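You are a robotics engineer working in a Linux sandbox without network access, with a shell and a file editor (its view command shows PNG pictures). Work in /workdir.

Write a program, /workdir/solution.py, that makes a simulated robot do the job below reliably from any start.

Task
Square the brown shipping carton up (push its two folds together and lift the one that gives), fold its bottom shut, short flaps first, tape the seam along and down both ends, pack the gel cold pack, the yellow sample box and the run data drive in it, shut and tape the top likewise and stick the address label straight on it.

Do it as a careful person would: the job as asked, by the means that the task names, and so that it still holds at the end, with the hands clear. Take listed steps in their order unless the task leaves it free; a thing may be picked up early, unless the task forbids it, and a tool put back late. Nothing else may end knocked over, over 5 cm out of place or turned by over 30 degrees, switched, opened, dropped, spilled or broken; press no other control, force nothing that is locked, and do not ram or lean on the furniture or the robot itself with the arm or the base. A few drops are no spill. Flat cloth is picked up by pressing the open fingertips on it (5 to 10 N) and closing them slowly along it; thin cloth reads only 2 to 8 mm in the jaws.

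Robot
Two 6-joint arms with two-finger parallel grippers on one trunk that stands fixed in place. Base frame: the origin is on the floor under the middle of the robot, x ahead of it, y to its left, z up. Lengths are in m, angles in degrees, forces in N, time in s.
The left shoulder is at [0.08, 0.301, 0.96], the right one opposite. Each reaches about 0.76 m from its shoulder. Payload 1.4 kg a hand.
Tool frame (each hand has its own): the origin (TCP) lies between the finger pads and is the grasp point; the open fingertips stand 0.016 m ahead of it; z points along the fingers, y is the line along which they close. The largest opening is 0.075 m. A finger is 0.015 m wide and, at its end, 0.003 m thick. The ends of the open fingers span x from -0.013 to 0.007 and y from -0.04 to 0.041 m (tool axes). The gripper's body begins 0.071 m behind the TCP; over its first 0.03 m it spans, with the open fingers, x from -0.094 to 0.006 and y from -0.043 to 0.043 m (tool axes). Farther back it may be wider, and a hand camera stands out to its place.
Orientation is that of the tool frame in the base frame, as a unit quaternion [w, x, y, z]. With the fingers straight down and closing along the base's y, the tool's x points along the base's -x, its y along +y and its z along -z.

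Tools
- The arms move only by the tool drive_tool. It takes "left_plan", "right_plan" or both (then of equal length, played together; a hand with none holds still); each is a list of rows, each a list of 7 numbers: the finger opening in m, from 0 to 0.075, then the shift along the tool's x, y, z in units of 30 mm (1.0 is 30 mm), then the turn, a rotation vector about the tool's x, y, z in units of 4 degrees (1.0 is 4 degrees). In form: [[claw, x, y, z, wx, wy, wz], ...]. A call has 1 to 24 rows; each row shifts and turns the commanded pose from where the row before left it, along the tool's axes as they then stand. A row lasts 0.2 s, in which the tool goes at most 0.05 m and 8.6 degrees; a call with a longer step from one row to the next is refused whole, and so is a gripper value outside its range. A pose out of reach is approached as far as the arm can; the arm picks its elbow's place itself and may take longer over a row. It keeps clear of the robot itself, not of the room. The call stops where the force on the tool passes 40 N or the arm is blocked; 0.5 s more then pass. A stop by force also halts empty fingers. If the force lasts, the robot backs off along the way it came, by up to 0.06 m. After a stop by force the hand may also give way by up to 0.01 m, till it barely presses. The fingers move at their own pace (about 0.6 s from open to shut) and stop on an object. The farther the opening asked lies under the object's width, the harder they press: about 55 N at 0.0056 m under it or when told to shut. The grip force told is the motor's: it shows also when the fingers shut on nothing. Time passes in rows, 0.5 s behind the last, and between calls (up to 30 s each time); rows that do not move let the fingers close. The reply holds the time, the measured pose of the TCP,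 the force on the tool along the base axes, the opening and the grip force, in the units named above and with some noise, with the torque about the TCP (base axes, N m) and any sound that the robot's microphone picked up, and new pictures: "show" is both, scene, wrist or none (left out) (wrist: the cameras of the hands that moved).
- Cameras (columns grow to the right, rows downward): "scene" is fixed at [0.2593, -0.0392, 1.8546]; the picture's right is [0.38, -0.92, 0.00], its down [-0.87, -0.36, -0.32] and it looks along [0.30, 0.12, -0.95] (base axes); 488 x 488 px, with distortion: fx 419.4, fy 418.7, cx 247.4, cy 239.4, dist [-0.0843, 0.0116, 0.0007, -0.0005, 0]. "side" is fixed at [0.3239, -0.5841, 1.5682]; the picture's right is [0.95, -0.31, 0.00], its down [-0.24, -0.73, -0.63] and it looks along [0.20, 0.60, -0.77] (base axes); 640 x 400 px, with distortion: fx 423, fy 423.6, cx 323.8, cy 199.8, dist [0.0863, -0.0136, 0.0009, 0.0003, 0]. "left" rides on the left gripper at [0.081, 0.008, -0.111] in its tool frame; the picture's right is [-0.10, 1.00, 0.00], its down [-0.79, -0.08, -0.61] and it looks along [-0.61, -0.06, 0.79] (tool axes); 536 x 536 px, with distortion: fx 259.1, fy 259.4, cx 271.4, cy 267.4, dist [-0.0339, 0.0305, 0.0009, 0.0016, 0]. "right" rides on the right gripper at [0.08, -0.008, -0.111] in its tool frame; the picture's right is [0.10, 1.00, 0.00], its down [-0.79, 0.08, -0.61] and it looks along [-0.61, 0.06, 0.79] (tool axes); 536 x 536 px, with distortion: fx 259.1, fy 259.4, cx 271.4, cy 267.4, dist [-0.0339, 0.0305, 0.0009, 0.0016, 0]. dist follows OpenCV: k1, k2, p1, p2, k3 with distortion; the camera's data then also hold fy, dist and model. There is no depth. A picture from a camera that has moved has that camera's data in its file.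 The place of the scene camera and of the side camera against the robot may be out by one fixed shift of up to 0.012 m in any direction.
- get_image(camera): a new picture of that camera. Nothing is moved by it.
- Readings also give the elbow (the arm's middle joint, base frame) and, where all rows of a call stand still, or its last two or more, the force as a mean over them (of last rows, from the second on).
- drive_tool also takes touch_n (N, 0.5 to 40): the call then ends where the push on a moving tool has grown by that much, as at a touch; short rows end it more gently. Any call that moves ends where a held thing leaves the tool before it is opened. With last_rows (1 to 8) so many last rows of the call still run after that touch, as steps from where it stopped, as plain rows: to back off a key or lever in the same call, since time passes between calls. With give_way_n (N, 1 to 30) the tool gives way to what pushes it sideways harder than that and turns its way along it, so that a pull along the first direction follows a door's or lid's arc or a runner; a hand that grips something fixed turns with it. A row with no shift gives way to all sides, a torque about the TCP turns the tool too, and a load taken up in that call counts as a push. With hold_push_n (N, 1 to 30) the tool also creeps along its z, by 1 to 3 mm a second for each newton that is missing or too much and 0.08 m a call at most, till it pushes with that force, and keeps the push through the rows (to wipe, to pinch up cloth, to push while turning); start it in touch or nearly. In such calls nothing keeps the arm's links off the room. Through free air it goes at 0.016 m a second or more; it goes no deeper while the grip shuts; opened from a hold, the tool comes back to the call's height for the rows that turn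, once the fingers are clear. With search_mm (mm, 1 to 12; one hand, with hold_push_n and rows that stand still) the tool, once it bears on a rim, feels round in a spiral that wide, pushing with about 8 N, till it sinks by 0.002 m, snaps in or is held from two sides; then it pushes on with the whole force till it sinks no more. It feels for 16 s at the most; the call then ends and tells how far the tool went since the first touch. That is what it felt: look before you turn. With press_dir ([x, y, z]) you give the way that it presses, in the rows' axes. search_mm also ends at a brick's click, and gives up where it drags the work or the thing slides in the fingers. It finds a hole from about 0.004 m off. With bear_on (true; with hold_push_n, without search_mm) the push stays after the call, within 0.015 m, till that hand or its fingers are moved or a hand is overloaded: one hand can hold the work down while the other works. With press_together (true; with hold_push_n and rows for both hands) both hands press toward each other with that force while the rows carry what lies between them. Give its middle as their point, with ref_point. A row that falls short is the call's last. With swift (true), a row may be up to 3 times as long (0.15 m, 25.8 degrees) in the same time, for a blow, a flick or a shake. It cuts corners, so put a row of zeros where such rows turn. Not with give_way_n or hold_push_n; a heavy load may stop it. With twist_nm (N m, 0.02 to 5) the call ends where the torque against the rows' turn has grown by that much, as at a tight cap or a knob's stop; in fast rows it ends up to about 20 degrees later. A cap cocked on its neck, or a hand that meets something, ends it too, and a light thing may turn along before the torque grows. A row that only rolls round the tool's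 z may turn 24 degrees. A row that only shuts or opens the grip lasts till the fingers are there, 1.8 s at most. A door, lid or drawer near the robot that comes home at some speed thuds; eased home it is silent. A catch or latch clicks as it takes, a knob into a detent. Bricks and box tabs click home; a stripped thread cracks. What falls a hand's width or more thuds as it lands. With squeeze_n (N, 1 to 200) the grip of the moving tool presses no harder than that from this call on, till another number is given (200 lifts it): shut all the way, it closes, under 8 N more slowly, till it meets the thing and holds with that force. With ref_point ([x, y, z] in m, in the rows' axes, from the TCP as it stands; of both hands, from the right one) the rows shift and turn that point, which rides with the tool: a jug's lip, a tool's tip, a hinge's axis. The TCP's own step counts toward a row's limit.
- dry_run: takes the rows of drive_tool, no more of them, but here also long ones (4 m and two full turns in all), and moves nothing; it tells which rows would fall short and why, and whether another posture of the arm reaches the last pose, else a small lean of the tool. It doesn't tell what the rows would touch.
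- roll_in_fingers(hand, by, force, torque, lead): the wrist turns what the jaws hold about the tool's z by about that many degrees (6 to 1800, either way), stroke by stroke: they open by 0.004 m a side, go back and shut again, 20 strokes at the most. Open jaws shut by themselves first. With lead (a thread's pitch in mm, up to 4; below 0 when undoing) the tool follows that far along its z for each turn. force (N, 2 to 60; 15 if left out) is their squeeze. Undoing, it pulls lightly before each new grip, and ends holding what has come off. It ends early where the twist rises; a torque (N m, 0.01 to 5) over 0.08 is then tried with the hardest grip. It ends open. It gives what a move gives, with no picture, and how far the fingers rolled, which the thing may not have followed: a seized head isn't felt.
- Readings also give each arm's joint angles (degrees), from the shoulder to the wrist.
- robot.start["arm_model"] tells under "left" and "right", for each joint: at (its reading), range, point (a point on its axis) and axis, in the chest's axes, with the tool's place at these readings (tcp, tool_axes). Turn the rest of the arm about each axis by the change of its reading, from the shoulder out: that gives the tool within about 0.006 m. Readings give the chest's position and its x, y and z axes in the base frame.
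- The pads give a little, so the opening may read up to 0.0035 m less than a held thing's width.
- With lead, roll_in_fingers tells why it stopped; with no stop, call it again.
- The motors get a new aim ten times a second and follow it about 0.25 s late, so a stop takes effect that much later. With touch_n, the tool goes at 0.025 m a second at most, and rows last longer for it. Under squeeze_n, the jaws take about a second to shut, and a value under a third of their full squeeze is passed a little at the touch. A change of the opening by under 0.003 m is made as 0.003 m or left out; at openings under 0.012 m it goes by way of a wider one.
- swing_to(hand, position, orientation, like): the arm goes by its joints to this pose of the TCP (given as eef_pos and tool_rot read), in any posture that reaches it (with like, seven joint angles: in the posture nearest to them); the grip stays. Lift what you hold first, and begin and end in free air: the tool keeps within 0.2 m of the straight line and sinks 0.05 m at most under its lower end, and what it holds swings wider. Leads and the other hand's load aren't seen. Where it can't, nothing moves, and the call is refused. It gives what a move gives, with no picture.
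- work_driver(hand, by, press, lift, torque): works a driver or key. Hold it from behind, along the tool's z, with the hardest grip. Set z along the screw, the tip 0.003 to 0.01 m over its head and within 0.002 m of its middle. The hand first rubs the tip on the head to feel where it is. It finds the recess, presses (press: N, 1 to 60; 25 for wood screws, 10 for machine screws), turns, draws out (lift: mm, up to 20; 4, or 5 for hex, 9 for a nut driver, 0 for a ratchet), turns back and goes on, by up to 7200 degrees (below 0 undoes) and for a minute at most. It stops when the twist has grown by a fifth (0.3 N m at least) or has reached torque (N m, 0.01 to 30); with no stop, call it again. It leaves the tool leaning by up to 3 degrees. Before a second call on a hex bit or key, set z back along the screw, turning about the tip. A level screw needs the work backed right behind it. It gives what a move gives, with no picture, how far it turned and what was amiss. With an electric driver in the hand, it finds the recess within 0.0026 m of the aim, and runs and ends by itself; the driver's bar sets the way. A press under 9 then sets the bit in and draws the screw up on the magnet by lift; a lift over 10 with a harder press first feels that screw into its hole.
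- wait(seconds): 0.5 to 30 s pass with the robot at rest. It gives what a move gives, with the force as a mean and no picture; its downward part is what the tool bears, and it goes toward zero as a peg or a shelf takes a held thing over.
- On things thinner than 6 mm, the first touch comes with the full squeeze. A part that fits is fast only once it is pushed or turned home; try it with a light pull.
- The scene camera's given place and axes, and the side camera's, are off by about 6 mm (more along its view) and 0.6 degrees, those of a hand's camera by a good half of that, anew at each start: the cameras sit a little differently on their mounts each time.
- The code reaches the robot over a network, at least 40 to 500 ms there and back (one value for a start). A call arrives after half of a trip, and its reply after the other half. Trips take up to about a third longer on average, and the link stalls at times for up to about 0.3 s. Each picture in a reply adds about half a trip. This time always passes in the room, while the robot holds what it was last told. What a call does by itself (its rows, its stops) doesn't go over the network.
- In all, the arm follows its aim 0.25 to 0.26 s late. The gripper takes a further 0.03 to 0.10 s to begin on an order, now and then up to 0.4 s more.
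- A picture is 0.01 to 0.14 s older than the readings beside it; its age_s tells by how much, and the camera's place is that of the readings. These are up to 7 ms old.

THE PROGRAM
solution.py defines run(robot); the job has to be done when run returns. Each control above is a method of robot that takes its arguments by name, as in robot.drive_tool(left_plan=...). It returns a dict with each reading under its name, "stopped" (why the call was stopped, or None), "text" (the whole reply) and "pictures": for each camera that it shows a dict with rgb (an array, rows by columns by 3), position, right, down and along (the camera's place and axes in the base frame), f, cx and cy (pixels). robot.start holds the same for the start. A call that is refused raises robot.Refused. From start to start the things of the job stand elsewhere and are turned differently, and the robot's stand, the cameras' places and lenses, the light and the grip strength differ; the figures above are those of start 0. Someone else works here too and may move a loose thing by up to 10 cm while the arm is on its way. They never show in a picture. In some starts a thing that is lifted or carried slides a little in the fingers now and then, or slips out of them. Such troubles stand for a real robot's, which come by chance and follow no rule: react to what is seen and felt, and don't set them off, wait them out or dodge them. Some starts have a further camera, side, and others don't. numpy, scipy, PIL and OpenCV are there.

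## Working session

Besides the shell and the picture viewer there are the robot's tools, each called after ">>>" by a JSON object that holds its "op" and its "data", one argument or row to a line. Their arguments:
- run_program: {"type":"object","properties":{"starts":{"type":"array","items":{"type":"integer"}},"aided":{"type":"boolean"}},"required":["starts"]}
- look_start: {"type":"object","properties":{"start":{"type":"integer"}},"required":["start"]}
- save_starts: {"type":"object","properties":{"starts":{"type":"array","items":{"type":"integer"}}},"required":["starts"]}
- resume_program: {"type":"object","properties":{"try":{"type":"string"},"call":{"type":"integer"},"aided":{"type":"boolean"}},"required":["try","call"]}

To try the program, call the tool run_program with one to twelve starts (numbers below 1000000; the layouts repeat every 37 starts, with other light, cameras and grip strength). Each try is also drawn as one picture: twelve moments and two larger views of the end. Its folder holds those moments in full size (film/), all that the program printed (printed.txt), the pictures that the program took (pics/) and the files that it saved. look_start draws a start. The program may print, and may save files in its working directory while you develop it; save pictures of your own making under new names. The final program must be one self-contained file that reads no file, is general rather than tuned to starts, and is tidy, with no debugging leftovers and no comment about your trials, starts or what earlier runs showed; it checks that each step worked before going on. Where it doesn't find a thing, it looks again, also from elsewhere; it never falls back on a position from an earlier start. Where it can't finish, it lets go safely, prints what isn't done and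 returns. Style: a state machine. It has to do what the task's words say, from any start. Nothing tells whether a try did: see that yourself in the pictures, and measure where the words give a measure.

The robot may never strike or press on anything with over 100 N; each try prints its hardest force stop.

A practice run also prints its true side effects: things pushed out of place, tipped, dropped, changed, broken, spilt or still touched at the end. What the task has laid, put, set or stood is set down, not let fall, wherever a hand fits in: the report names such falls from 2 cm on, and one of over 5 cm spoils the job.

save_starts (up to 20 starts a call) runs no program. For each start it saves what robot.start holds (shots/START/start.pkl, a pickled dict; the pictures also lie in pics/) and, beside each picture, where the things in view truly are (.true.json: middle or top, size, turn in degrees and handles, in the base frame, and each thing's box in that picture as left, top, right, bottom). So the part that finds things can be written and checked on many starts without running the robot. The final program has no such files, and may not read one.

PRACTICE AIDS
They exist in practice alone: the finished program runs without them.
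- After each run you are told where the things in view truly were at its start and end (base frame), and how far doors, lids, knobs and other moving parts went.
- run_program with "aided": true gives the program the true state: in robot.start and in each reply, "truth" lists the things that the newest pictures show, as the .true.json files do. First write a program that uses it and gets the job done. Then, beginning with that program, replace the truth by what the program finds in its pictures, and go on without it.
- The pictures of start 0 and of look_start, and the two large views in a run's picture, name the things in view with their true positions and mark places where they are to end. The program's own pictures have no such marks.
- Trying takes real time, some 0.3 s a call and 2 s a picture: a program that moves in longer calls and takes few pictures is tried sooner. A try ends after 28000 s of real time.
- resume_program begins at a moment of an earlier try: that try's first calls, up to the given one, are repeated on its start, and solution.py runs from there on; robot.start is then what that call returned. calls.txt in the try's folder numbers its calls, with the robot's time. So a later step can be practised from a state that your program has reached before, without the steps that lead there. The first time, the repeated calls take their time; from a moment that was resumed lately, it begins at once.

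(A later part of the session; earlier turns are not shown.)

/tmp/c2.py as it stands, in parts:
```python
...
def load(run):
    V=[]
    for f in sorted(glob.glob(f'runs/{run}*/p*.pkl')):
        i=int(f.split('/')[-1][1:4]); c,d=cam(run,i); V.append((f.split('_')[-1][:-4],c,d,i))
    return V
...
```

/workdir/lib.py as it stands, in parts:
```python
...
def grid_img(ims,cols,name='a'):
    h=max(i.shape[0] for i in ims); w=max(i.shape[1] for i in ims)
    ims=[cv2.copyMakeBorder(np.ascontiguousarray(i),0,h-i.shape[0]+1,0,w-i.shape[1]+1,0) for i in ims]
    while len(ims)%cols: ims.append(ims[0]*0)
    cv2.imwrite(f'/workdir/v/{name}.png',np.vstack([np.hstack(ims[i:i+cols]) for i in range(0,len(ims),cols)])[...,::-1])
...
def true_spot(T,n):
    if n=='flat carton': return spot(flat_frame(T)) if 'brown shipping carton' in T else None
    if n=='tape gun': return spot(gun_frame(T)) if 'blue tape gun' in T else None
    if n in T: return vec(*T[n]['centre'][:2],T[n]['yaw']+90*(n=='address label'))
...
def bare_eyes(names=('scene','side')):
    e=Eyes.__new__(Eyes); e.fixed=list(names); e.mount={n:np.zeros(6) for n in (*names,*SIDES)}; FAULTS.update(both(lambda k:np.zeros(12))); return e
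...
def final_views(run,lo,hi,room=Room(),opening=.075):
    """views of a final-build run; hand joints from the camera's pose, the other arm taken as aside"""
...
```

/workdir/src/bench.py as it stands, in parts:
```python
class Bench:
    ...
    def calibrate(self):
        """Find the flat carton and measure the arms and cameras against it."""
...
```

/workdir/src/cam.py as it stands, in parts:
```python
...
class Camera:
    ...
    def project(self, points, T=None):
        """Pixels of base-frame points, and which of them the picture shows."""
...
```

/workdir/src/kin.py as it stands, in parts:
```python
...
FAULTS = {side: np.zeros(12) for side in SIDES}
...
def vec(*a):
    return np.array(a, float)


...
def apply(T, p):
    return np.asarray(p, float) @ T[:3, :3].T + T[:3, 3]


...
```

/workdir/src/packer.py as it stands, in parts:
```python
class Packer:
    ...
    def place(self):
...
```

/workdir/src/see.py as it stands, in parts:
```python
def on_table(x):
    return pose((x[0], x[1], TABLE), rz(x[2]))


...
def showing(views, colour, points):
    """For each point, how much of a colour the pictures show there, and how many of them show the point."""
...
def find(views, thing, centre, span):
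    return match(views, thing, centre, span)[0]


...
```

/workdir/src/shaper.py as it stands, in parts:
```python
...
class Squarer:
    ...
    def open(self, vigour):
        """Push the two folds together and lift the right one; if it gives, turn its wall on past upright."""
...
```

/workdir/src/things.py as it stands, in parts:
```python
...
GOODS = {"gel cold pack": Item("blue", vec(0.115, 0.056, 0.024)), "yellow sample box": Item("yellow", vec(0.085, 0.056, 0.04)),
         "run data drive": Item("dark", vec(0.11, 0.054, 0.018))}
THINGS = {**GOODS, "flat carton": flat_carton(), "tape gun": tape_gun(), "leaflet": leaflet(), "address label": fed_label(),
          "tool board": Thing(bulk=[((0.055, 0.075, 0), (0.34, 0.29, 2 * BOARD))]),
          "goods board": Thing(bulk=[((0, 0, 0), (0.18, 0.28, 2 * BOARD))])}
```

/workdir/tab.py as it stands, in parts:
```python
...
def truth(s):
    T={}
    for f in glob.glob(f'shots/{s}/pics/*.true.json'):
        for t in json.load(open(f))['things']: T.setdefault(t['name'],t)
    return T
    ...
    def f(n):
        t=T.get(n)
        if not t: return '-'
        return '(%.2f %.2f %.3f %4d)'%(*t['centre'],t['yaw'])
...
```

View /workdir/v/a.png

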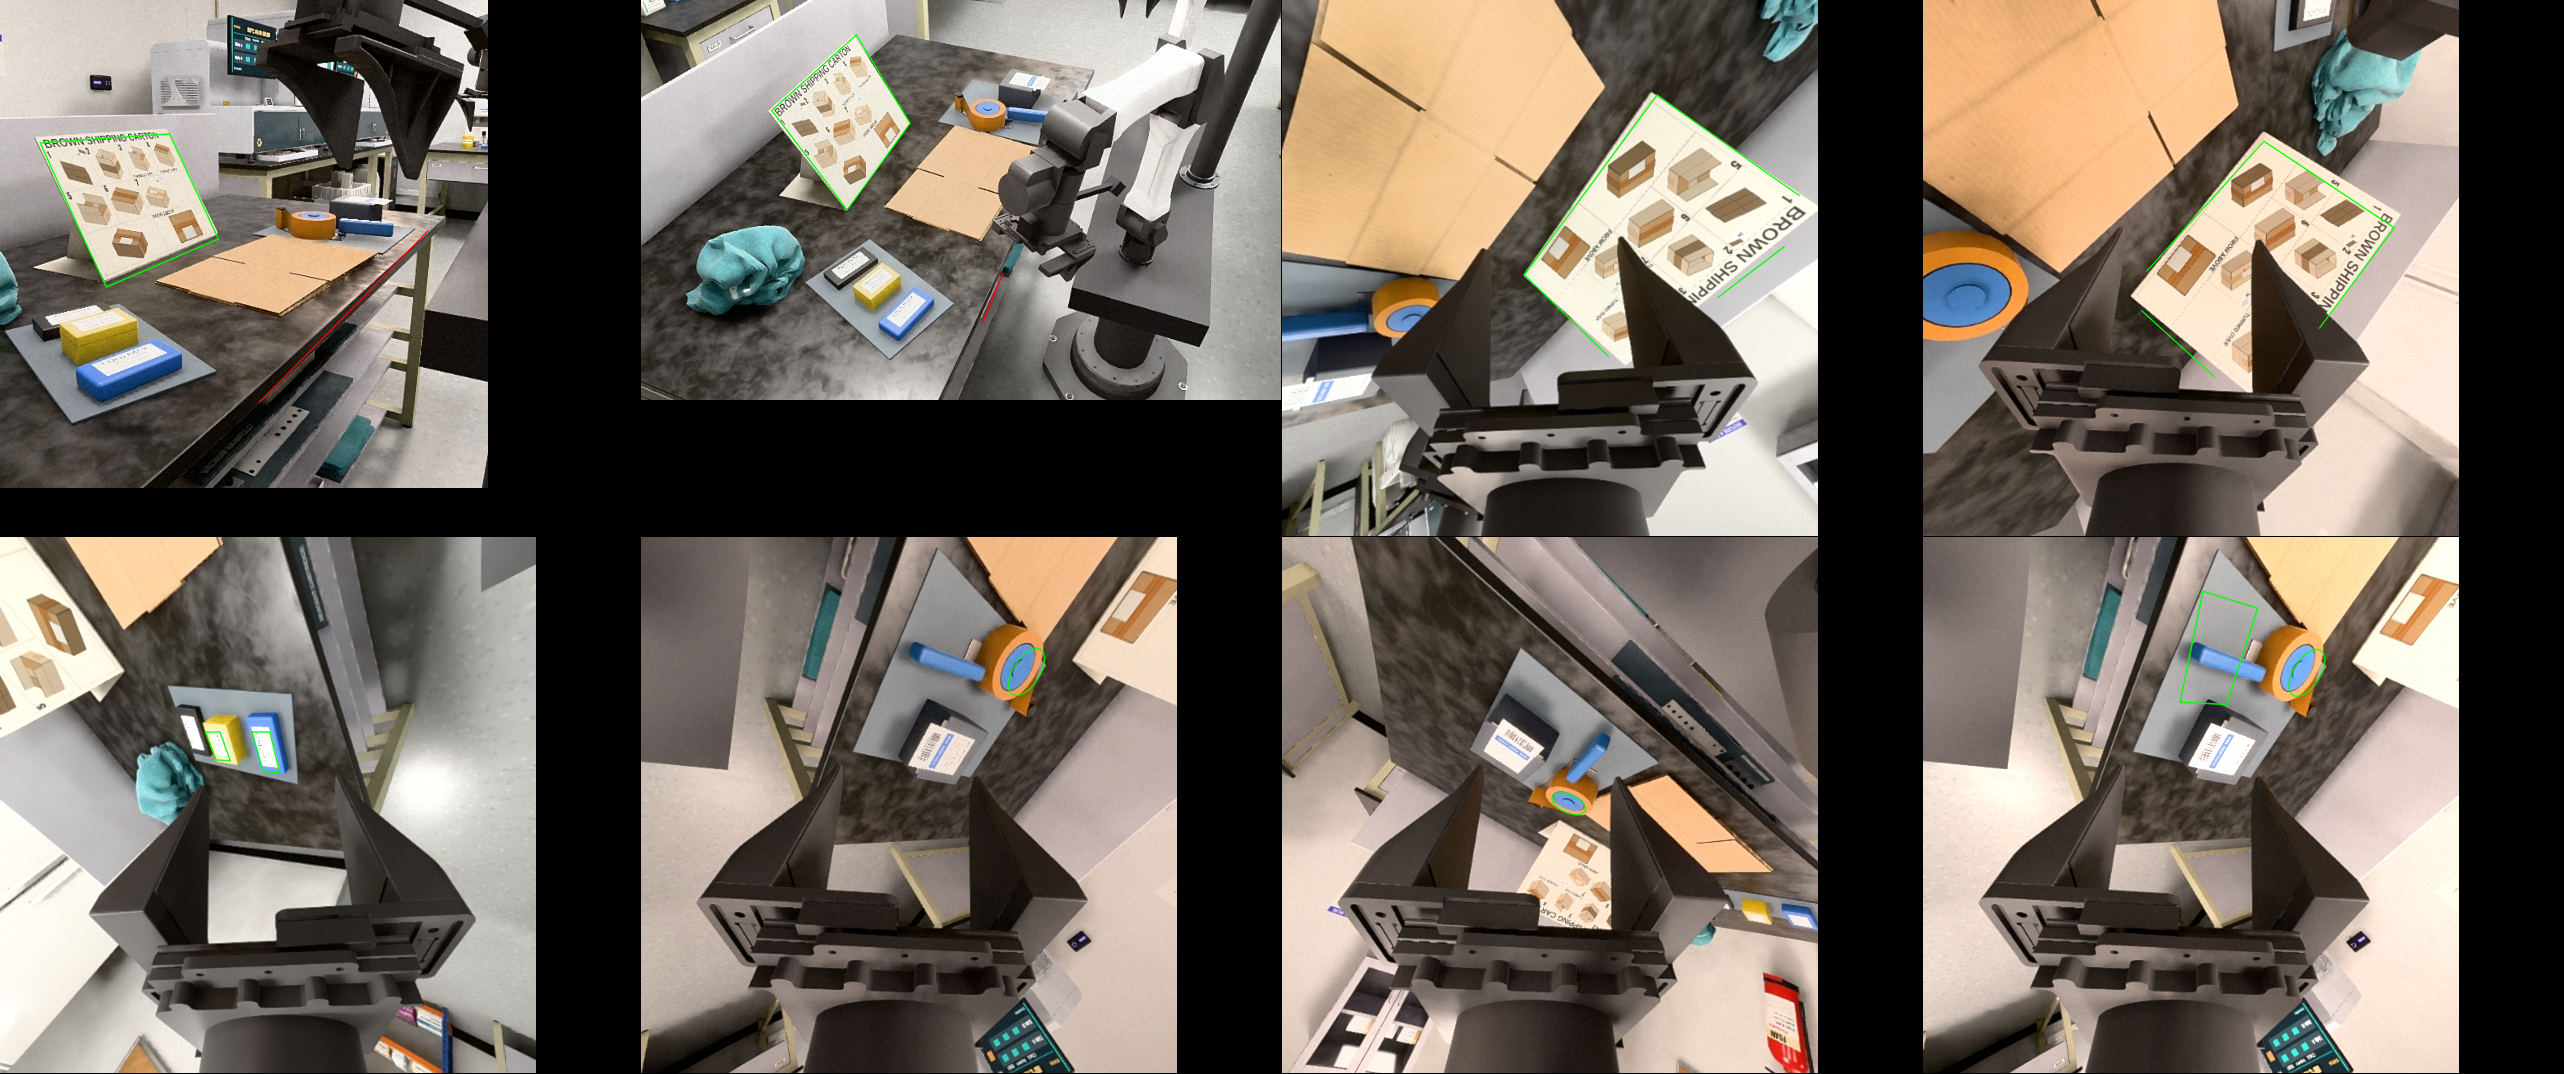

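```bash
cd /workdir; cat src/eyes.py src/cam.py
```

```text
def base_per_zero(side):
    """The arms read true with their fingers straight down, so errors of the joints' zeros come with one of the base."""
    places = [(vec(0.06, 0.3 * SIGN[side], z) + rz(a) @ vec(r, 0, 0), aim(a, 0))
              for a in (-40, 0, 40) for r in (0.25, 0.35, 0.45) for z in (0.78, 0.92)]
    Q = ik_rows(side, np.array([pose(p, R) for p, R in places]), AS_READ)[0]
    tips = np.array([arm_points(side, Q, 1e-4 * row)[4][:, :3, 3].ravel() for row in np.eye(13, 12)])
    J = (tips[:12] - tips[12]).T
    return -np.linalg.lstsq(J[:, :6], J[:, 6:], rcond=None)[0]


class Eyes:
    """Takes pictures, each with the true place of its camera and with the arms masked out."""

    def __init__(self, arms):
        self.arms, start = arms, arms.robot.start
        self.fixed = [name for name in start["pictures"] if name not in SIDES]
        self.mount = {name: np.zeros(6) for name in [*self.fixed, *SIDES]}

    def look(self, *names):
        arms, views = self.arms, []
        for name in names:
            joints = arms.joints(name) if name in SIDES else None
            view = Camera(arms.call("get_image", camera=name)["pictures"][name], name, joints)
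            view.T = view.place(self.mount[name])
            for side in SIDES:
                centres, radii = arms.balls(side)
                view.hide(centres[0], radii + (0.001 if side == name else 0.006))
            views.append(view)
        return views

    def overview(self):
        return self.look(*self.fixed)

    def viewpoints(self, side, point, distances, other):
        """Tool poses from which a hand's camera looks down on a point, and the ways in which it looks."""
        ways = ATTITUDES @ vec(-sin(19), 0, cos(19))
        R, ways = ATTITUDES[ways[:, 2] < -0.3], ways[ways[:, 2] < -0.3]
        T = poses(point - ways * np.resize(distances, len(R))[:, None] - R @ hand_balls(0)[-2, :3], R)
        good = rate(self.arms.room, side, [T], 0.075, others=[other], touch=()) > 0.95
        return T[good], ways[good]

    def lookout(self, side, point, distance, swerve, dip, other):
        """A tool pose that shows a point from the arm's own side, or from so many degrees round it."""
        wanted = rz(heading(point - vec(0.06, 0.3 * SIGN[side], 0)) + swerve) @ vec(cos(dip), 0, -sin(dip))
        for share in (1, 0.85, 0.7):
            T, ways = self.viewpoints(side, point, share * distance, other)
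            if len(T):
                return T[np.argmax(ways @ wanted - np.abs(ik_rows(side, T)[0][:, 5]) / 600)]
        return self.arms.at(side)

    def tour(self, side, point, count):
        """Pictures of a point from postures that differ as much as may be."""
        T, ways = self.viewpoints(side, point, np.linspace(0.32, 0.42, 7), self.arms.balls(other_side(side)))
        T = T[ways[:, 2] < -0.6]
        Q = ik_rows(side, np.concatenate([self.arms.at(side)[None], T]))[0] * vec(1.5, 1.5, 1, 1, 1, 0.6)
        chosen, views, last = [0], [], 0
        for _ in range(count):
            chosen.append(np.linalg.norm(Q[:, None] - Q[chosen], axis=2).min(1).argmax())
        for _ in range(count):
            chosen.remove(last)
            last = min(chosen, key=lambda i: np.abs(Q[i] - Q[last]).max())
            self.arms.go({side: T[last - 1]})
            views += self.look(side)
        return views

    def calibrate(self, views, carton):
        """Learn the faults of the arms and the seats of all cameras from pictures of the flat carton.
        Gives its frame, or None if the pictures don't agree."""
        names, (colour, panels), coupling = list(self.mount), THINGS["flat carton"].parts[0], both(base_per_zero)
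        spread = [0.015, 0.015, 1.5] + [0.002, 0.002, 0.002, 0.3, 0.3, 0.2, 0.5, 0.8, 0.6, 2.5, 1.5, 1.5] * 2
        for name in names:
            spread += [0.003, 0.003, 0.006, 0.35, 0.35, 0.35] if name in SIDES else [0.008, 0.008, 0.012, 0.5, 0.5, 0.5]

        def unpack(x):
            faults = {side: v + np.r_[coupling[side] @ v[6:], np.zeros(6)] for side, v in zip(SIDES, x[3:27].reshape(2, 12))}
            return faults, dict(zip(names, x[27:].reshape(-1, 6)))

        def scene(x):
            (faults, mount), polygons = unpack(x), apply(on_table(x), panels)
            return [(view, view.place(mount[view.name], faults.get(view.name)), colour, polygons) for view in views]

        x, _, share = fit_edges(scene, np.r_[spot(carton), np.zeros(len(spread) - 3)], spread, (45, 30, 16, 8, 4, 4))
        self.last = x, share; log('calibration', share, x[:3], *unpack(x)[0].values()) #D
        if share < 0.78:
            return None
        faults, self.mount = unpack(x)
        FAULTS.update(faults)
        for view in views:
            view.T = view.place(self.mount[view.name])
        return on_table(x)


# Each colour as ramps over hue, saturation and value: none, full from, full to, none.
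ANY_HUE = (-2, -1, 361, 362)
COLOURS = {
    "card": ((19, 25, 44, 50), (0.19, 0.28, 2, 3), (0.08, 0.18, 2, 3)),
    "lit card": ((21, 27, 45, 52), (0.17, 0.26, 0.56, 0.66), (0.35, 0.62, 2, 3)),
    "orange": ((17, 24, 42, 48), (0.42, 0.6, 2, 3), (0.15, 0.3, 2, 3)),
    "yellow": ((37, 44, 64, 72), (0.18, 0.42, 2, 3), (0.15, 0.3, 2, 3)),
    "blue": ((192, 203, 228, 240), (0.22, 0.42, 2, 3), (0.1, 0.2, 2, 3)),
    "shiny blue": ((192, 203, 232, 245), (0.06, 0.14, 2, 3), (0.1, 0.2, 2, 3)),
    "white": (ANY_HUE, (-1, 0, 0.18, 0.3), (0.45, 0.8, 2, 3)),
    "paper": (ANY_HUE, (-1, 0, 0.22, 0.32), (0.3, 0.6, 2, 3)),
    "grey": (ANY_HUE, (-1, 0, 0.24, 0.34), (0.14, 0.28, 0.74, 0.9)),
    "dark": (ANY_HUE, (-1, 0, 0.25, 0.4), (-1, 0, 0.25, 0.8)),
    "plain": (ANY_HUE, (-1, 0, 0.2, 0.3), (-1, 0, 2, 3)),
}


def likeness(rgb, colour):
    """How much each pixel looks like a named colour, from 0 to 1."""
    hue, saturation, value = cv2.split(cv2.cvtColor(rgb.astype(np.float32) / 255, cv2.COLOR_RGB2HSV))
    channels = hue, saturation * 1.5 * value / (value + 0.47), value
    return np.prod([np.interp(c, ramp, (0, 1, 1, 0)) for c, ramp in zip(channels, COLOURS[colour])], 0)


class Camera:
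    """A picture with its lens and its place in the base frame."""

    def __init__(self, pic, name=None, joints=None):
        self.name, self.joints, self.rgb = name, joints, np.asarray(pic["rgb"])
        self.h, self.w = self.rgb.shape[:2]
        u, _, vt = np.linalg.svd(np.column_stack([pic["right"], pic["down"], pic["along"]]).astype(float))
        self.T = self.given = pose(np.asarray(pic["position"], float), u @ vt)
        self.K = np.array([[pic["f"], 0, pic["cx"]], [0, pic.get("fy", pic["f"]), pic["cy"]], [0, 0, 1.0]])
        self.dist = np.asarray(pic.get("dist", np.zeros(5)), float)
        self.clear = np.ones((self.h, self.w), bool)
        self.maps = {}

    def place(self, mount, faults=None):
        """Where the camera truly is, by its seat on its mount and, on a hand, by the faults of the arm."""
        T = self.given @ nudge(mount)
        return fk(self.name, self.joints, faults) @ inv(fk(self.name, self.joints, AS_READ)) @ T if self.name in SIDES else T

    def hide(self, centres, radii):
        """Mark the pixels in which these balls stand."""
        rays = self.rays(np.stack(np.meshgrid(np.arange(1.5, self.w, 4), np.arange(1.5, self.h, 4)), -1))
        to = centres - self.T[:3, 3]
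        square = (to * to).sum(1) - radii ** 2
        covered = (rays @ to[square > 0].T > np.sqrt(square[square > 0])).any(-1)
        self.clear &= cv2.resize(covered.astype(np.uint8), (self.w, self.h)) == 0

    def like(self, colour):
        if colour not in self.maps:
            self.maps[colour] = cv2.GaussianBlur(likeness(self.rgb, colour), (0, 0), 0.8)
        return self.maps[colour]

    def index(self, uv):
        return np.clip(uv[..., 1] + 0.5, 0, self.h - 1).astype(int), np.clip(uv[..., 0] + 0.5, 0, self.w - 1).astype(int)

    def project(self, points, T=None):
        """Pixels of base-frame points, and which of them the picture shows."""
        p = apply(inv(self.T if T is None else T), points)
        z = np.maximum(p[..., 2], 1e-4)
        x, y = np.clip(p[..., 0] / z, -3, 3), np.clip(p[..., 1] / z, -3, 3)
        k1, k2, p1, p2, k3 = self.dist
        r2 = x * x + y * y
        gain = 1 + r2 * (k1 + r2 * (k2 + r2 * k3))
        u = self.K[0, 0] * (x * gain + 2 * p1 * x * y + p2 * (r2 + 2 * x * x)) + self.K[0, 2]
        v = self.K[1, 1] * (y * gain + p1 * (r2 + 2 * y * y) + 2 * p2 * x * y) + self.K[1, 2]
        widest = 1.5 * (self.w ** 2 + self.h ** 2) / (2 * self.K[0, 0]) ** 2
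        inside = (p[..., 2] > 0.01) & (r2 < widest) & (u >= 0) & (v >= 0) & (u <= self.w - 1) & (v <= self.h - 1)
        uv = np.clip(np.stack([u, v], -1), -3000, 3000)
        return uv, inside & self.clear[self.index(uv)]

    def rays(self, pixels):
        pixels = np.asarray(pixels, float)
        n = cv2.undistortPoints(pixels.reshape(-1, 1, 2), self.K, self.dist).reshape(pixels.shape)
        d = np.insert(n, 2, 1, axis=-1) @ self.T[:3, :3].T
        return d / np.linalg.norm(d, axis=-1, keepdims=True)

    def cover(self, polygons, T=None):
        """Which pixels these convex polygons fill."""
        mask = np.zeros((self.h, self.w), np.uint8)
        for corners in self.project(polygons, T)[0]:
            cv2.fillConvexPoly(mask, np.round(corners * 8).astype(np.int32), 1, shift=3)
        return mask > 0
```

```bash
cd /workdir; ls runs/123_start301; ls shots | wc -l; ls shots/5 shots/5/pics; cat tab.py | head -30; for d in runs/*; do [ -d $d/pics ] && echo -n "$(basename $d):$(ls $d/pics | wc -l) "; done; du -sh runs; df -h . | tail -1
```

```text
calls.txt
film
film.png
pics
printed.txt
solution.py
37
shots/5:
pics
start.pkl

shots/5/pics:
000_left.json
000_left.png
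000_left.true.json
000_right.json
000_right.png
000_right.true.json
000_scene.json
000_scene.png
000_scene.true.json
000_side.json
000_side.png
000_side.true.json
import json,glob,pickle,numpy as np
def truth(s):
    T={}
    for f in glob.glob(f'shots/{s}/pics/*.true.json'):
        for t in json.load(open(f))['things']: T.setdefault(t['name'],t)
    return T
if __name__=='__main__':
  for s in range(37):
    T=truth(s); st=pickle.load(open(f'shots/{s}/start.pkl','rb'))
    def f(n):
        t=T.get(n)
        if not t: return '-'
        return '(%.2f %.2f %.3f %4d)'%(*t['centre'],t['yaw'])
    c=T.get('brown shipping carton',{'size':0})
    print(s,'C',f('brown shipping carton'),c['size'],T.get('brown shipping carton inside',{}).get('size'),'G',f('blue tape gun'),'L',f('address label'),'gel',f('gel cold pack'),'y',f('yellow sample box'),'d',f('run data drive'),'side' in st['pictures'],np.round(st['pictures']['scene']['position'],2))
  print(set(n for s in range(37) for n in truth(s)))
  for n in ['gel cold pack','yellow sample box','run data drive','blue tape gun','address label']:
    print(n,set(tuple(truth(s)[n]['size']) for s in range(37) if n in truth(s)))
114_start266:38 115_start277:84 116_start274:34 117_start280:576 117_start281:100 117_start283:616 117_start284:494 117_start285:500 117_start286:528 117_start287:346 117_start288:512 117_start289:512 117_start290:532 117_start291:524 117_start292:524 118_start281:728 118_start287:532 118_start291:572 119_start281:50 120_start281:2 121_start281:128 122_start287:94 123_start293:568 123_start294:500 123_start295:516 123_start296:582 123_start297:550 123_start298:528 123_start299:516 123_start300:558 123_start301:310 123_start302:538 123_start303:580 123_start304:516 13G	runs
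/dev/vda        252G   15G   67G  18% /
```

```bash
cd /workdir; cat >> lib.py <<'E'
def survey_views(run):
    """calibrated views of a run's survey: (eyes, calibration views, fixed, following hand views)"""
    names=[f.split('/')[-1][:-4].split('_') for f in sorted(glob.glob(f'/workdir/runs/{run}/pics/*.png'))]
    sc=[int(i) for i,n in names if n=='scene' and int(i)>0]
    V=final_views(run,1,sc[2]-1); fx=tuple(n for n in('scene','side') if any(v.name==n for v in V)); e=bare_eyes(fx)
    before=[v for v in V if sc[0]<=v.i<sc[0]+len(fx)]; cal=[v for v in V if v.i<sc[1]+len(fx) and v not in before]
    F=next(F for F in (find(s,THINGS['flat carton'],vec(.45,.1,0),vec(.25,.3,70)) for s in (before,V[:1],V[1:2])) if F is not None)
    C=e.calibrate(cal,F); rest=[v for v in V if v.i>=sc[1]+len(fx)]
    for v in rest: v.T=v.place(e.mount[v.name])
    e.carton=C; e.faults=dict(FAULTS)
    return e,cal,cal[-len(fx):],rest
def cal_views(run,lo,hi):
    e=pickle.load(open(f'/workdir/sv/{run}.pk','rb'))[0]; FAULTS.update(e['faults']); V=final_views(run,lo,hi)
    for v in V: v.T=v.place(e['mount'][v.name])
    return V
E
mkdir -p sv; cat > mk.py <<'E'
from lib import *
import sys
for d in sorted(glob.glob('runs/11[78]_*')+glob.glob('runs/123_*'))[int(sys.argv[1])::2]:
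    run=d[5:]
    if not os.path.isdir(d+'/pics'): continue
    try:
        e,cal,fixed,rest=survey_views(run)
    except Exception as x: print(run,'ERR',repr(x)); continue
    for v in fixed+rest: v.maps={}
    pickle.dump((vars(e),fixed,rest),open(f'sv/{run}.pk','wb')); print(run,e.last[1].round(2),len(fixed),[(v.i,v.name[0]) for v in rest],flush=True)
E
export OMP_NUM_THREADS=1; time (python3 mk.py 0 > o0 2>&1 & python3 mk.py 1 > o1 2>&1; wait); sort o0 o1
```

```text
117_start280 0.9 2 [(49, 'l'), (50, 'r'), (52, 'l'), (55, 'r')]
117_start281 0.95 2 [(51, 'l'), (52, 'r'), (55, 'l'), (57, 'r')]
117_start283 0.93 2 [(51, 'l'), (52, 'r'), (55, 'l'), (57, 'r')]
117_start284 0.95 2 [(51, 'l'), (52, 'r'), (55, 'l'), (57, 'r')]
117_start285 0.92 2 [(51, 'l'), (52, 'r'), (54, 'l'), (57, 'r')]
117_start286 0.96 2 [(54, 'l'), (55, 'r'), (57, 'l'), (60, 'r')]
117_start287 0.96 2 [(48, 'l'), (49, 'r'), (52, 'l'), (54, 'r')]
117_start288 0.88 2 [(50, 'l'), (51, 'r'), (54, 'l'), (56, 'r')]
117_start289 0.9 2 [(50, 'l'), (51, 'r'), (54, 'l'), (56, 'r')]
117_start290 0.89 2 [(51, 'l'), (52, 'r'), (55, 'l'), (57, 'r')]
117_start291 0.95 2 [(53, 'l'), (54, 'r'), (57, 'l'), (59, 'r')]
117_start292 0.95 2 [(51, 'l'), (52, 'r'), (55, 'l'), (57, 'r')]
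118_start281 0.96 2 [(51, 'l'), (52, 'r'), (55, 'l'), (57, 'r')]
118_start287 0.95 2 [(48, 'l'), (49, 'r'), (52, 'l'), (54, 'r')]
118_start291 0.94 2 [(53, 'l'), (54, 'r'), (57, 'l'), (59, 'r')]
123_start293 0.92 2 [(51, 'l'), (52, 'r'), (55, 'l'), (57, 'r')]
123_start294 0.93 2 [(51, 'l'), (52, 'r'), (55, 'l'), (57, 'r')]
123_start295 0.89 2 [(50, 'l'), (51, 'r'), (54, 'l'), (56, 'r')]
123_start296 0.9 2 [(53, 'l'), (54, 'r'), (56, 'l'), (59, 'r')]
123_start297 0.94 2 [(49, 'l'), (50, 'r'), (53, 'l'), (55, 'r')]
123_start298 0.96 2 [(50, 'l'), (51, 'r'), (53, 'l'), (56, 'r')]
123_start299 0.9 2 [(50, 'l'), (51, 'r'), (54, 'l'), (56, 'r')]
123_start300 0.95 2 [(54, 'l'), (55, 'r'), (58, 'l'), (60, 'r')]
123_start301 0.88 2 [(49, 'l'), (50, 'r'), (52, 'l'), (55, 'r'), (59, 'r'), (63, 'r')]
123_start302 0.95 2 [(49, 'l'), (50, 'r'), (53, 'l'), (56, 'r')]
123_start303 0.93 2 [(50, 'l'), (51, 'r'), (54, 'l'), (56, 'r')]
123_start304 0.94 2 [(52, 'l'), (53, 'r'), (56, 'l'), (58, 'r')]
real	0m48.134s
user	0m56.852s
sys	0m1.972s
```

```bash
cd /workdir; cat > t.py <<'E'
from lib import *
run='123_start301'
e,fixed,rest=pickle.load(open(f'sv/{run}.pk','rb')); T=truth(5)
for n in [*GOODS,'tape gun','address label']: print(n,true_spot(T,n))
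for names,ids,c,sp in ((list(GOODS),[52],vec(0.45,0.5,0),vec(.3,.3,90)),(["tape gun","address label"],[55,59,63],vec(0.42,-0.36,0),vec(.27,.3,50))):
  for i in ids:
    near=[v for v in rest if v.i==i]
    for n in names:
        F=find(fixed+near,THINGS[n],c,sp); print(i,n,F is not None,find.last[0],round(find.last[1],2),round(find.last[3],2))
        F=find(fixed+near,THINGS[n],true_spot(T,n),vec(.01,.01,5)); print('    true',F is not None,find.last[0],round(find.last[1],2),round(find.last[3],2))
        if n=='address label':
            for v in fixed+near: print('      ',v.name,[ (showing([v],c_,apply(on_table(find.last[0]),p))[0].mean().round(2)) for c_,p in THINGS[n].marks])
ims=[]
for v in fixed+rest[3:]:
    k=4; im=cv2.resize(v.rgb,None,fx=k,fy=k,interpolation=cv2.INTER_CUBIC); F=on_table(true_spot(T,'address label'))
    for (c_,p),col in zip(THINGS['address label'].marks,((255,0,0),(255,0,255),(0,0,255),(0,255,0))):
        for u in v.project(apply(F,p))[0]: cv2.circle(im,tuple(((u+.5)*k).astype(int)),2,col,-1)
    u=(v.project(apply(F,(0,0,.08)))[0]*k).astype(int); im=cv2.copyMakeBorder(im,200,200,200,200,0); ims.append(im[u[1]:u[1]+400,u[0]:u[0]+400])
grid_img(ims,5)
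E
./p t.py
```

```text
gel cold pack [   0.47     0.533 -106.   ]
yellow sample box [   0.555    0.498 -109.   ]
run data drive [   0.64     0.463 -113.   ]
tape gun [ 0.423 -0.257  7.746]
address label [ 0.464 -0.379 -2.   ]
52 gel cold pack True [ 0.471  0.534 75.083] 0.83 0.96
    true True [   0.471    0.534 -104.861] 0.83 0.96
52 yellow sample box True [ 0.556  0.498 70.811] 0.6 0.77
    true True [   0.557    0.498 -108.333] 0.59 0.78
52 run data drive True [ 0.641  0.463 66.766] 0.67 0.65
    true True [   0.641    0.463 -113.219] 0.67 0.65
55 tape gun True [ 0.424 -0.256  7.97 ] 0.54 0.83
    true True [ 0.424 -0.256  7.961] 0.53 0.83
55 address label False [  0.312  -0.108 -71.668] 0.48 0.28
    true False [ 0.462 -0.378 -1.9  ] 0.41 0.78
       scene [np.float64(0.84), np.float64(0.77), np.float64(0.08), np.float64(0.11)]
       side [np.float64(0.84), np.float64(0.82), np.float64(0.13), np.float64(0.23)]
       right [np.float64(0.85), np.float64(0.83), np.float64(0.27), np.float64(0.48)]
59 tape gun True [ 0.417 -0.218 -9.644] 0.46 0.47
    true True [ 0.425 -0.258  8.734] 0.44 0.66
59 address label False [ 0.17  -0.546 -8.25 ] 0.48 0.0
    true False [ 0.456 -0.38  -2.199] 0.36 0.64
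       scene [np.float64(0.84), np.float64(0.63), np.float64(0.08), np.float64(0.11)]
       side [np.float64(0.81), np.float64(0.79), np.float64(0.11), np.float64(0.22)]
       right [np.float64(0.84), np.float64(0.8), np.float64(0.18), np.float64(0.42)]
63 tape gun True [ 0.424 -0.255  8.069] 0.52 0.82
    true True [ 0.424 -0.255  8.066] 0.52 0.81
63 address label True [ 0.374 -0.086 -9.922] 0.46 0.31
    true False [ 0.461 -0.377 -2.018] 0.37 0.74
       scene [np.float64(0.84), np.float64(0.77), np.float64(0.08), np.float64(0.11)]
       side [np.float64(0.84), np.float64(0.8), np.float64(0.12), np.float64(0.23)]
       right [np.float64(0.85), np.float64(0.84), np.float64(0.2), np.float64(0.33)]
```

View /workdir/v/a.png

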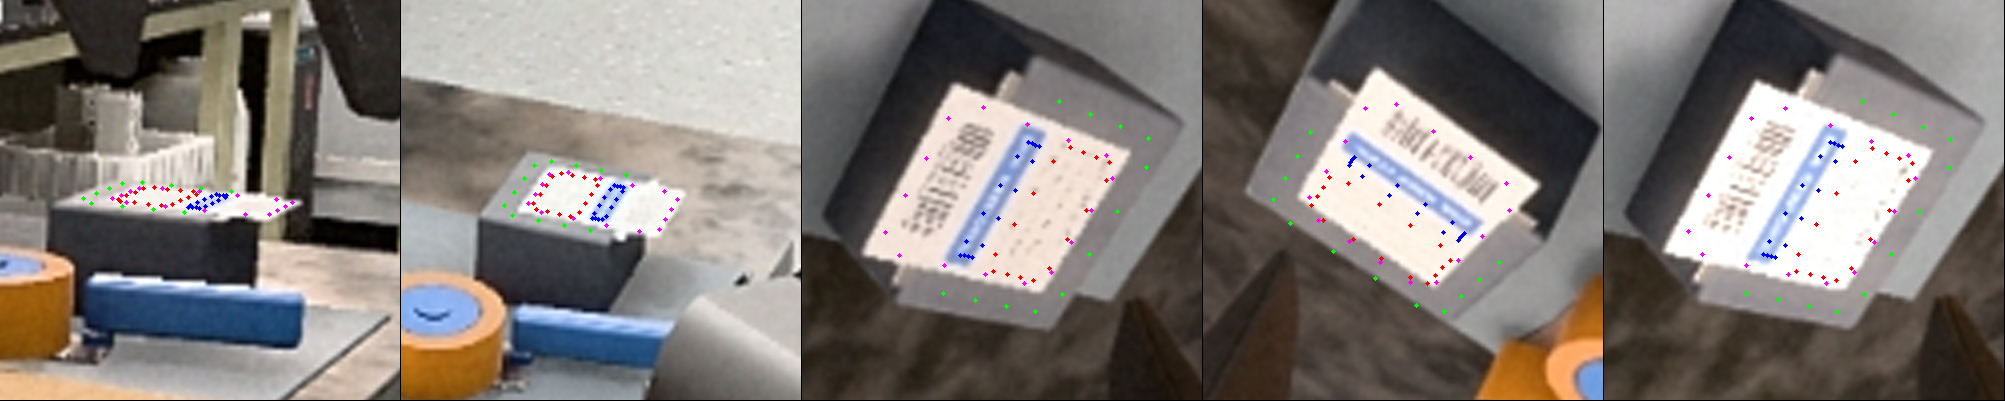

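```bash
cd /workdir; cat src/dev.py | sed -n 1,79p | cut -c1-220; grep -m12 -n "" runs/118_start287/log.txt | cut -c1-200; ls -d runs/*/ | wc -l; for d in runs/*; do [ -d $d/pics ] || [ -f $d/log.txt ] || echo -n "$(basename $d) "; done
```

```text
import pickle, time, base64, zlib, traceback
from PIL import Image
LOG = open('log.txt', 'w'); DEV = dict(n=0, pic=0, T={}, fresh={})
def log(*a):
    print(*[np.round(x, 3).tolist() if isinstance(x, np.ndarray) else (round(float(x), 3) if isinstance(x, (float, np.floating)) else x) for x in a], file=LOG, flush=True)
_call = Arms.call
def call(s, name, **a):
    try: r = _call(s, name, **a)
    except s.robot.Refused as e: log('  >>refused', name, str(e)[:150]); raise
    DEV['n'] += 1
    for t in r.get('truth', []): k = t['name'].replace('brown shipping carton ', ''); DEV['T'][k] = t; DEV['fresh'][k] = DEV['n']
    extra = [l for l in r['text'].split('\n') if not l.startswith(('time', 'left_', 'right_', 'chest', 'stops so')) and 'allow a turn' not in l and l != 'heard: rip']
    if extra and name != 'get_image': log('  >>#%d' % DEV['n'], [e[:200] for e in extra])
    for c, p in (r.get('pictures') or {}).items():
        DEV['pic'] += 1; f = 'p%03d_%s' % (DEV['pic'], c); Image.fromarray(p['rgb']).save(f + '.png', compress_level=1)
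        pickle.dump(dict({k: v for k, v in p.items() if k != 'rgb'}, r={k: v for k, v in s.reply.items() if k not in ('pictures', 'arm_model')}, T=DEV['T'], fresh=DEV['fresh'], n=DEV['n'], state=DEV.get('state'), faults=
    return r
Arms.call = call
def true_spot(n):
    T = DEV['T']; k = {'flat carton': 'brown shipping carton', 'tape gun': 'blue tape gun', 'leaflet': 'carton leaflet'}.get(n, n)
    if k not in T or DEV['fresh'][k] < DEV['n'] - 4: return None
    t = T[k]
    if n == 'tape gun': return vec(*t['handles'][0][:2], heading(np.array(t['centre']) - t['handles'][0]) - 10.5)
    x = vec(*t['centre'][:2], t['yaw'] + (0 if n in GOODS else 90))
    return spot(on_table(x) @ pose((-0.091, 0, 0))) if n == 'leaflet' else x
def told(s, n, F):
    x, score, doubt, share = find.last; t = true_spot(n); e = None if t is None else vec(*(x - t)[:2] * 1000, wrap(x[2] - t[2], 180)).round()
    log('!! find' if F is None or (e is not None and np.abs(e).max() > 7) else 'find', n, 'p%d' % DEV['pic'], x, 'err', e, round(float(score), 2), round(float(share), 2), F is not None)
Bench.told = told

def true_carton():
    """(description, frame of the wall centre with x toward the top flaps)"""
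    T = DEV['T']; f = lambda n: round(T[n]['now']) if n in T and DEV['fresh'][n] > DEV['n'] - 5 else None
    if 'back wall' not in T: return []
    c = T['brown shipping carton']; i = T.get('inside'); o = ['wall', f('back wall') and 180 - f('back wall')]
    if c['centre'][2] < 0.76: o = ['front', vec(*c['centre'][:2], wrap(c['yaw'] + 90, 180))] + o
    elif i: o = ['in', vec(*i['top'], wrap(i['yaw'] + 90 - 30, 180) + 30), 'tilt', c.get('tilt')] + o
    for e in ('bottom', 'top'):
        a = [f('%s %s flap' % (n, e)) for n in ('left', 'right', 'front', 'back')]
        if any(a): o += [e[0], a]
    return o
def told_carton(s, c, share): log('SEE', 'p%d' % DEV['pic'], type(c).__name__, c.spot, np.round(c.angles), round(float(share), 2), 'sk', round(find_carton.askew * 57), '|', *true_carton())
def peek(s, tag, picture=True):
    a, B = s.arms, s.carton.frame
    if not DEV.get('peek') or DEV['state'] not in DEV['peek']: return
    if picture: a.call('get_image', camera=s.eyes.fixed[-1])
    log('  ', tag, *[x for k in SIDES for x in (k[0], (apply(inv(B), a.point(k)) * 1000).round(), (B[:3, :3].T @ a.spring(k)).round())], *(['p%d' % DEV['pic']] + true_carton() if picture else []))
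Bench.told_carton, Bench.peek = told_carton, peek
def told_item(s, n):
    b = s.bench; b.eyes.look('left'); t = DEV['T'][n]; B = b.carton.frame
    log('item', n[:6], 'p%d' % DEV['pic'], (apply(inv(B), t['centre']) * 1000).round(), 'yaw', round(wrap(t['yaw'] - b.carton.spot[2] - 90, 180)), 'tilt', t.get('tilt'), t.get('foot_top_z'), 'tcp', (apply(inv(B), s.arms.
def told_label(s, tag):
    b = s.bench; tag == 'true' or b.eyes.look(b.eyes.fixed[-1]); t = DEV['T']['address label']; B = b.carton.frame if tag not in ('pinched', 'out') else b.places['address label']
    log('label', tag, 'p%d' % DEV['pic'], (apply(inv(B), t['centre']) * 1000).round(), 'yaw', round(wrap(t['yaw'] - heading(B[:3, 0]), 90)), 'tilt', t.get('tilt'), 'tcp', (apply(inv(B), s.arms.at('right')[:3, 3]) * 1000)
Packer.told, Labeller.told = told_item, told_label
def parts(job): return dict(job=job, bench=job.bench, arms=job.arms, room=job.bench.room, eyes=job.bench.eyes, **{k: v for k, v in vars(job).items() if k in ('gun', 'packer', 'labeller', 'taper')})
def plain(v): return not (hasattr(v, '__dict__') and not isinstance(v, (dict, tuple)))
def snapshot(job):
    d = {n: {k: (('@', type(v).__name__, tuple(v)) if isinstance(v, Carton) else v) for k, v in vars(o).items() if plain(v) and k not in ('reply', 'robot', 'views', 'entries', 'things')} for n, o in parts(job).items()}
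    return pickle.dumps((d, FAULTS, {k: v for k, v in DEV.items() if k in ('n', 'pic', 'T', 'fresh', 'state')}))
def restore(job, data):
    d, faults, dev = pickle.loads(data); FAULTS.update(faults); DEV.update(dev)
    for n, o in parts(job).items():
        for k, v in d.get(n, {}).items(): setattr(o, k, globals()[v[1]](*v[2]) if isinstance(v, tuple) and len(v) == 3 and isinstance(v[0], str) else v)
    return dev['state']
def dev_run(robot, saved=None, stop=(), peek=(), first=None, again=0, most=3):
    DEV['job'] = job = Job(robot); state = 'survey'; t0 = time.time()
    if saved: state = restore(job, zlib.decompress(base64.b64decode(saved)))
    state = first or state; DEV['peek'] = peek; DEV['again'] = again
    try:
        while state != 'done':
            DEV['state'] = state; open('s%04d_%s.pk' % (DEV['n'], state), 'wb').write(snapshot(job))
            log('STATE', state, '#%d' % DEV['n'], 'sim', round(job.arms.reply['time']), 'real', round(time.time() - t0), 'cpu', round(time.process_time()))
            if state in stop or job.visits[state] >= most + 3 * (state in ('square', 'take_gun', 'pack', 'short_flaps')): break
            state = job.step(state)
    except Exception: log('!! END', traceback.format_exc()[-500:])
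    log('END', state, '#%d' % DEV['n'], 'real', round(time.time() - t0))
1:STATE survey #0 sim 0 real 0 cpu 0
2:carton [0.395, 0.085, 22.543] False
3:calibration 0.957 [0.401, 0.092, 21.305] [-0.004, 0.0, 0.0, 0.259, -1.519, 0.13, 0.008, 1.352, 0.099, -1.084, 0.546, 2.259] [-0.01, -0.0, 0.001, -0.254, -1.081, 0.246, 0.004, 0.506, 0.249, -2.938, 0
4:brink [0.212, 0.0, -1.5] 0.253 0.093
5:find leaflet p20 [0.676, 0.115, -11.514] err [-0.0, 3.0, 0.0] 0.66 0.53 True
6:find gel cold pack p21 [0.37, 0.462, 73.096] err [1.0, 2.0, 0.0] 0.79 0.89 True
7:find yellow sample box p21 [0.455, 0.425, -110.98] err [2.0, 3.0, 0.0] 0.78 0.96 True
8:find run data drive p21 [0.539, 0.388, 67.495] err [2.0, 3.0, 2.0] 0.69 0.7 True
9:find tape gun p22 [0.326, -0.344, 19.519] err [4.0, -1.0, 0.0] 0.76 0.88 True
10:find address label p22 [0.39, -0.457, 9.562] err [4.0, -2.0, -0.0] 0.68 0.91 True
11:STATE square #43 sim 88 real 165 cpu 5
12:flat to [0.399, 0.094, 21.492] [0.4, 0.1, 20.0] 0.375
250
003_start0 004_start32 102_start260 102_start261 102_start262 102_start263 102_start265 102_start266 102_start268 102_start269 102_start270 102_start271 102_start272 102_start282 
```

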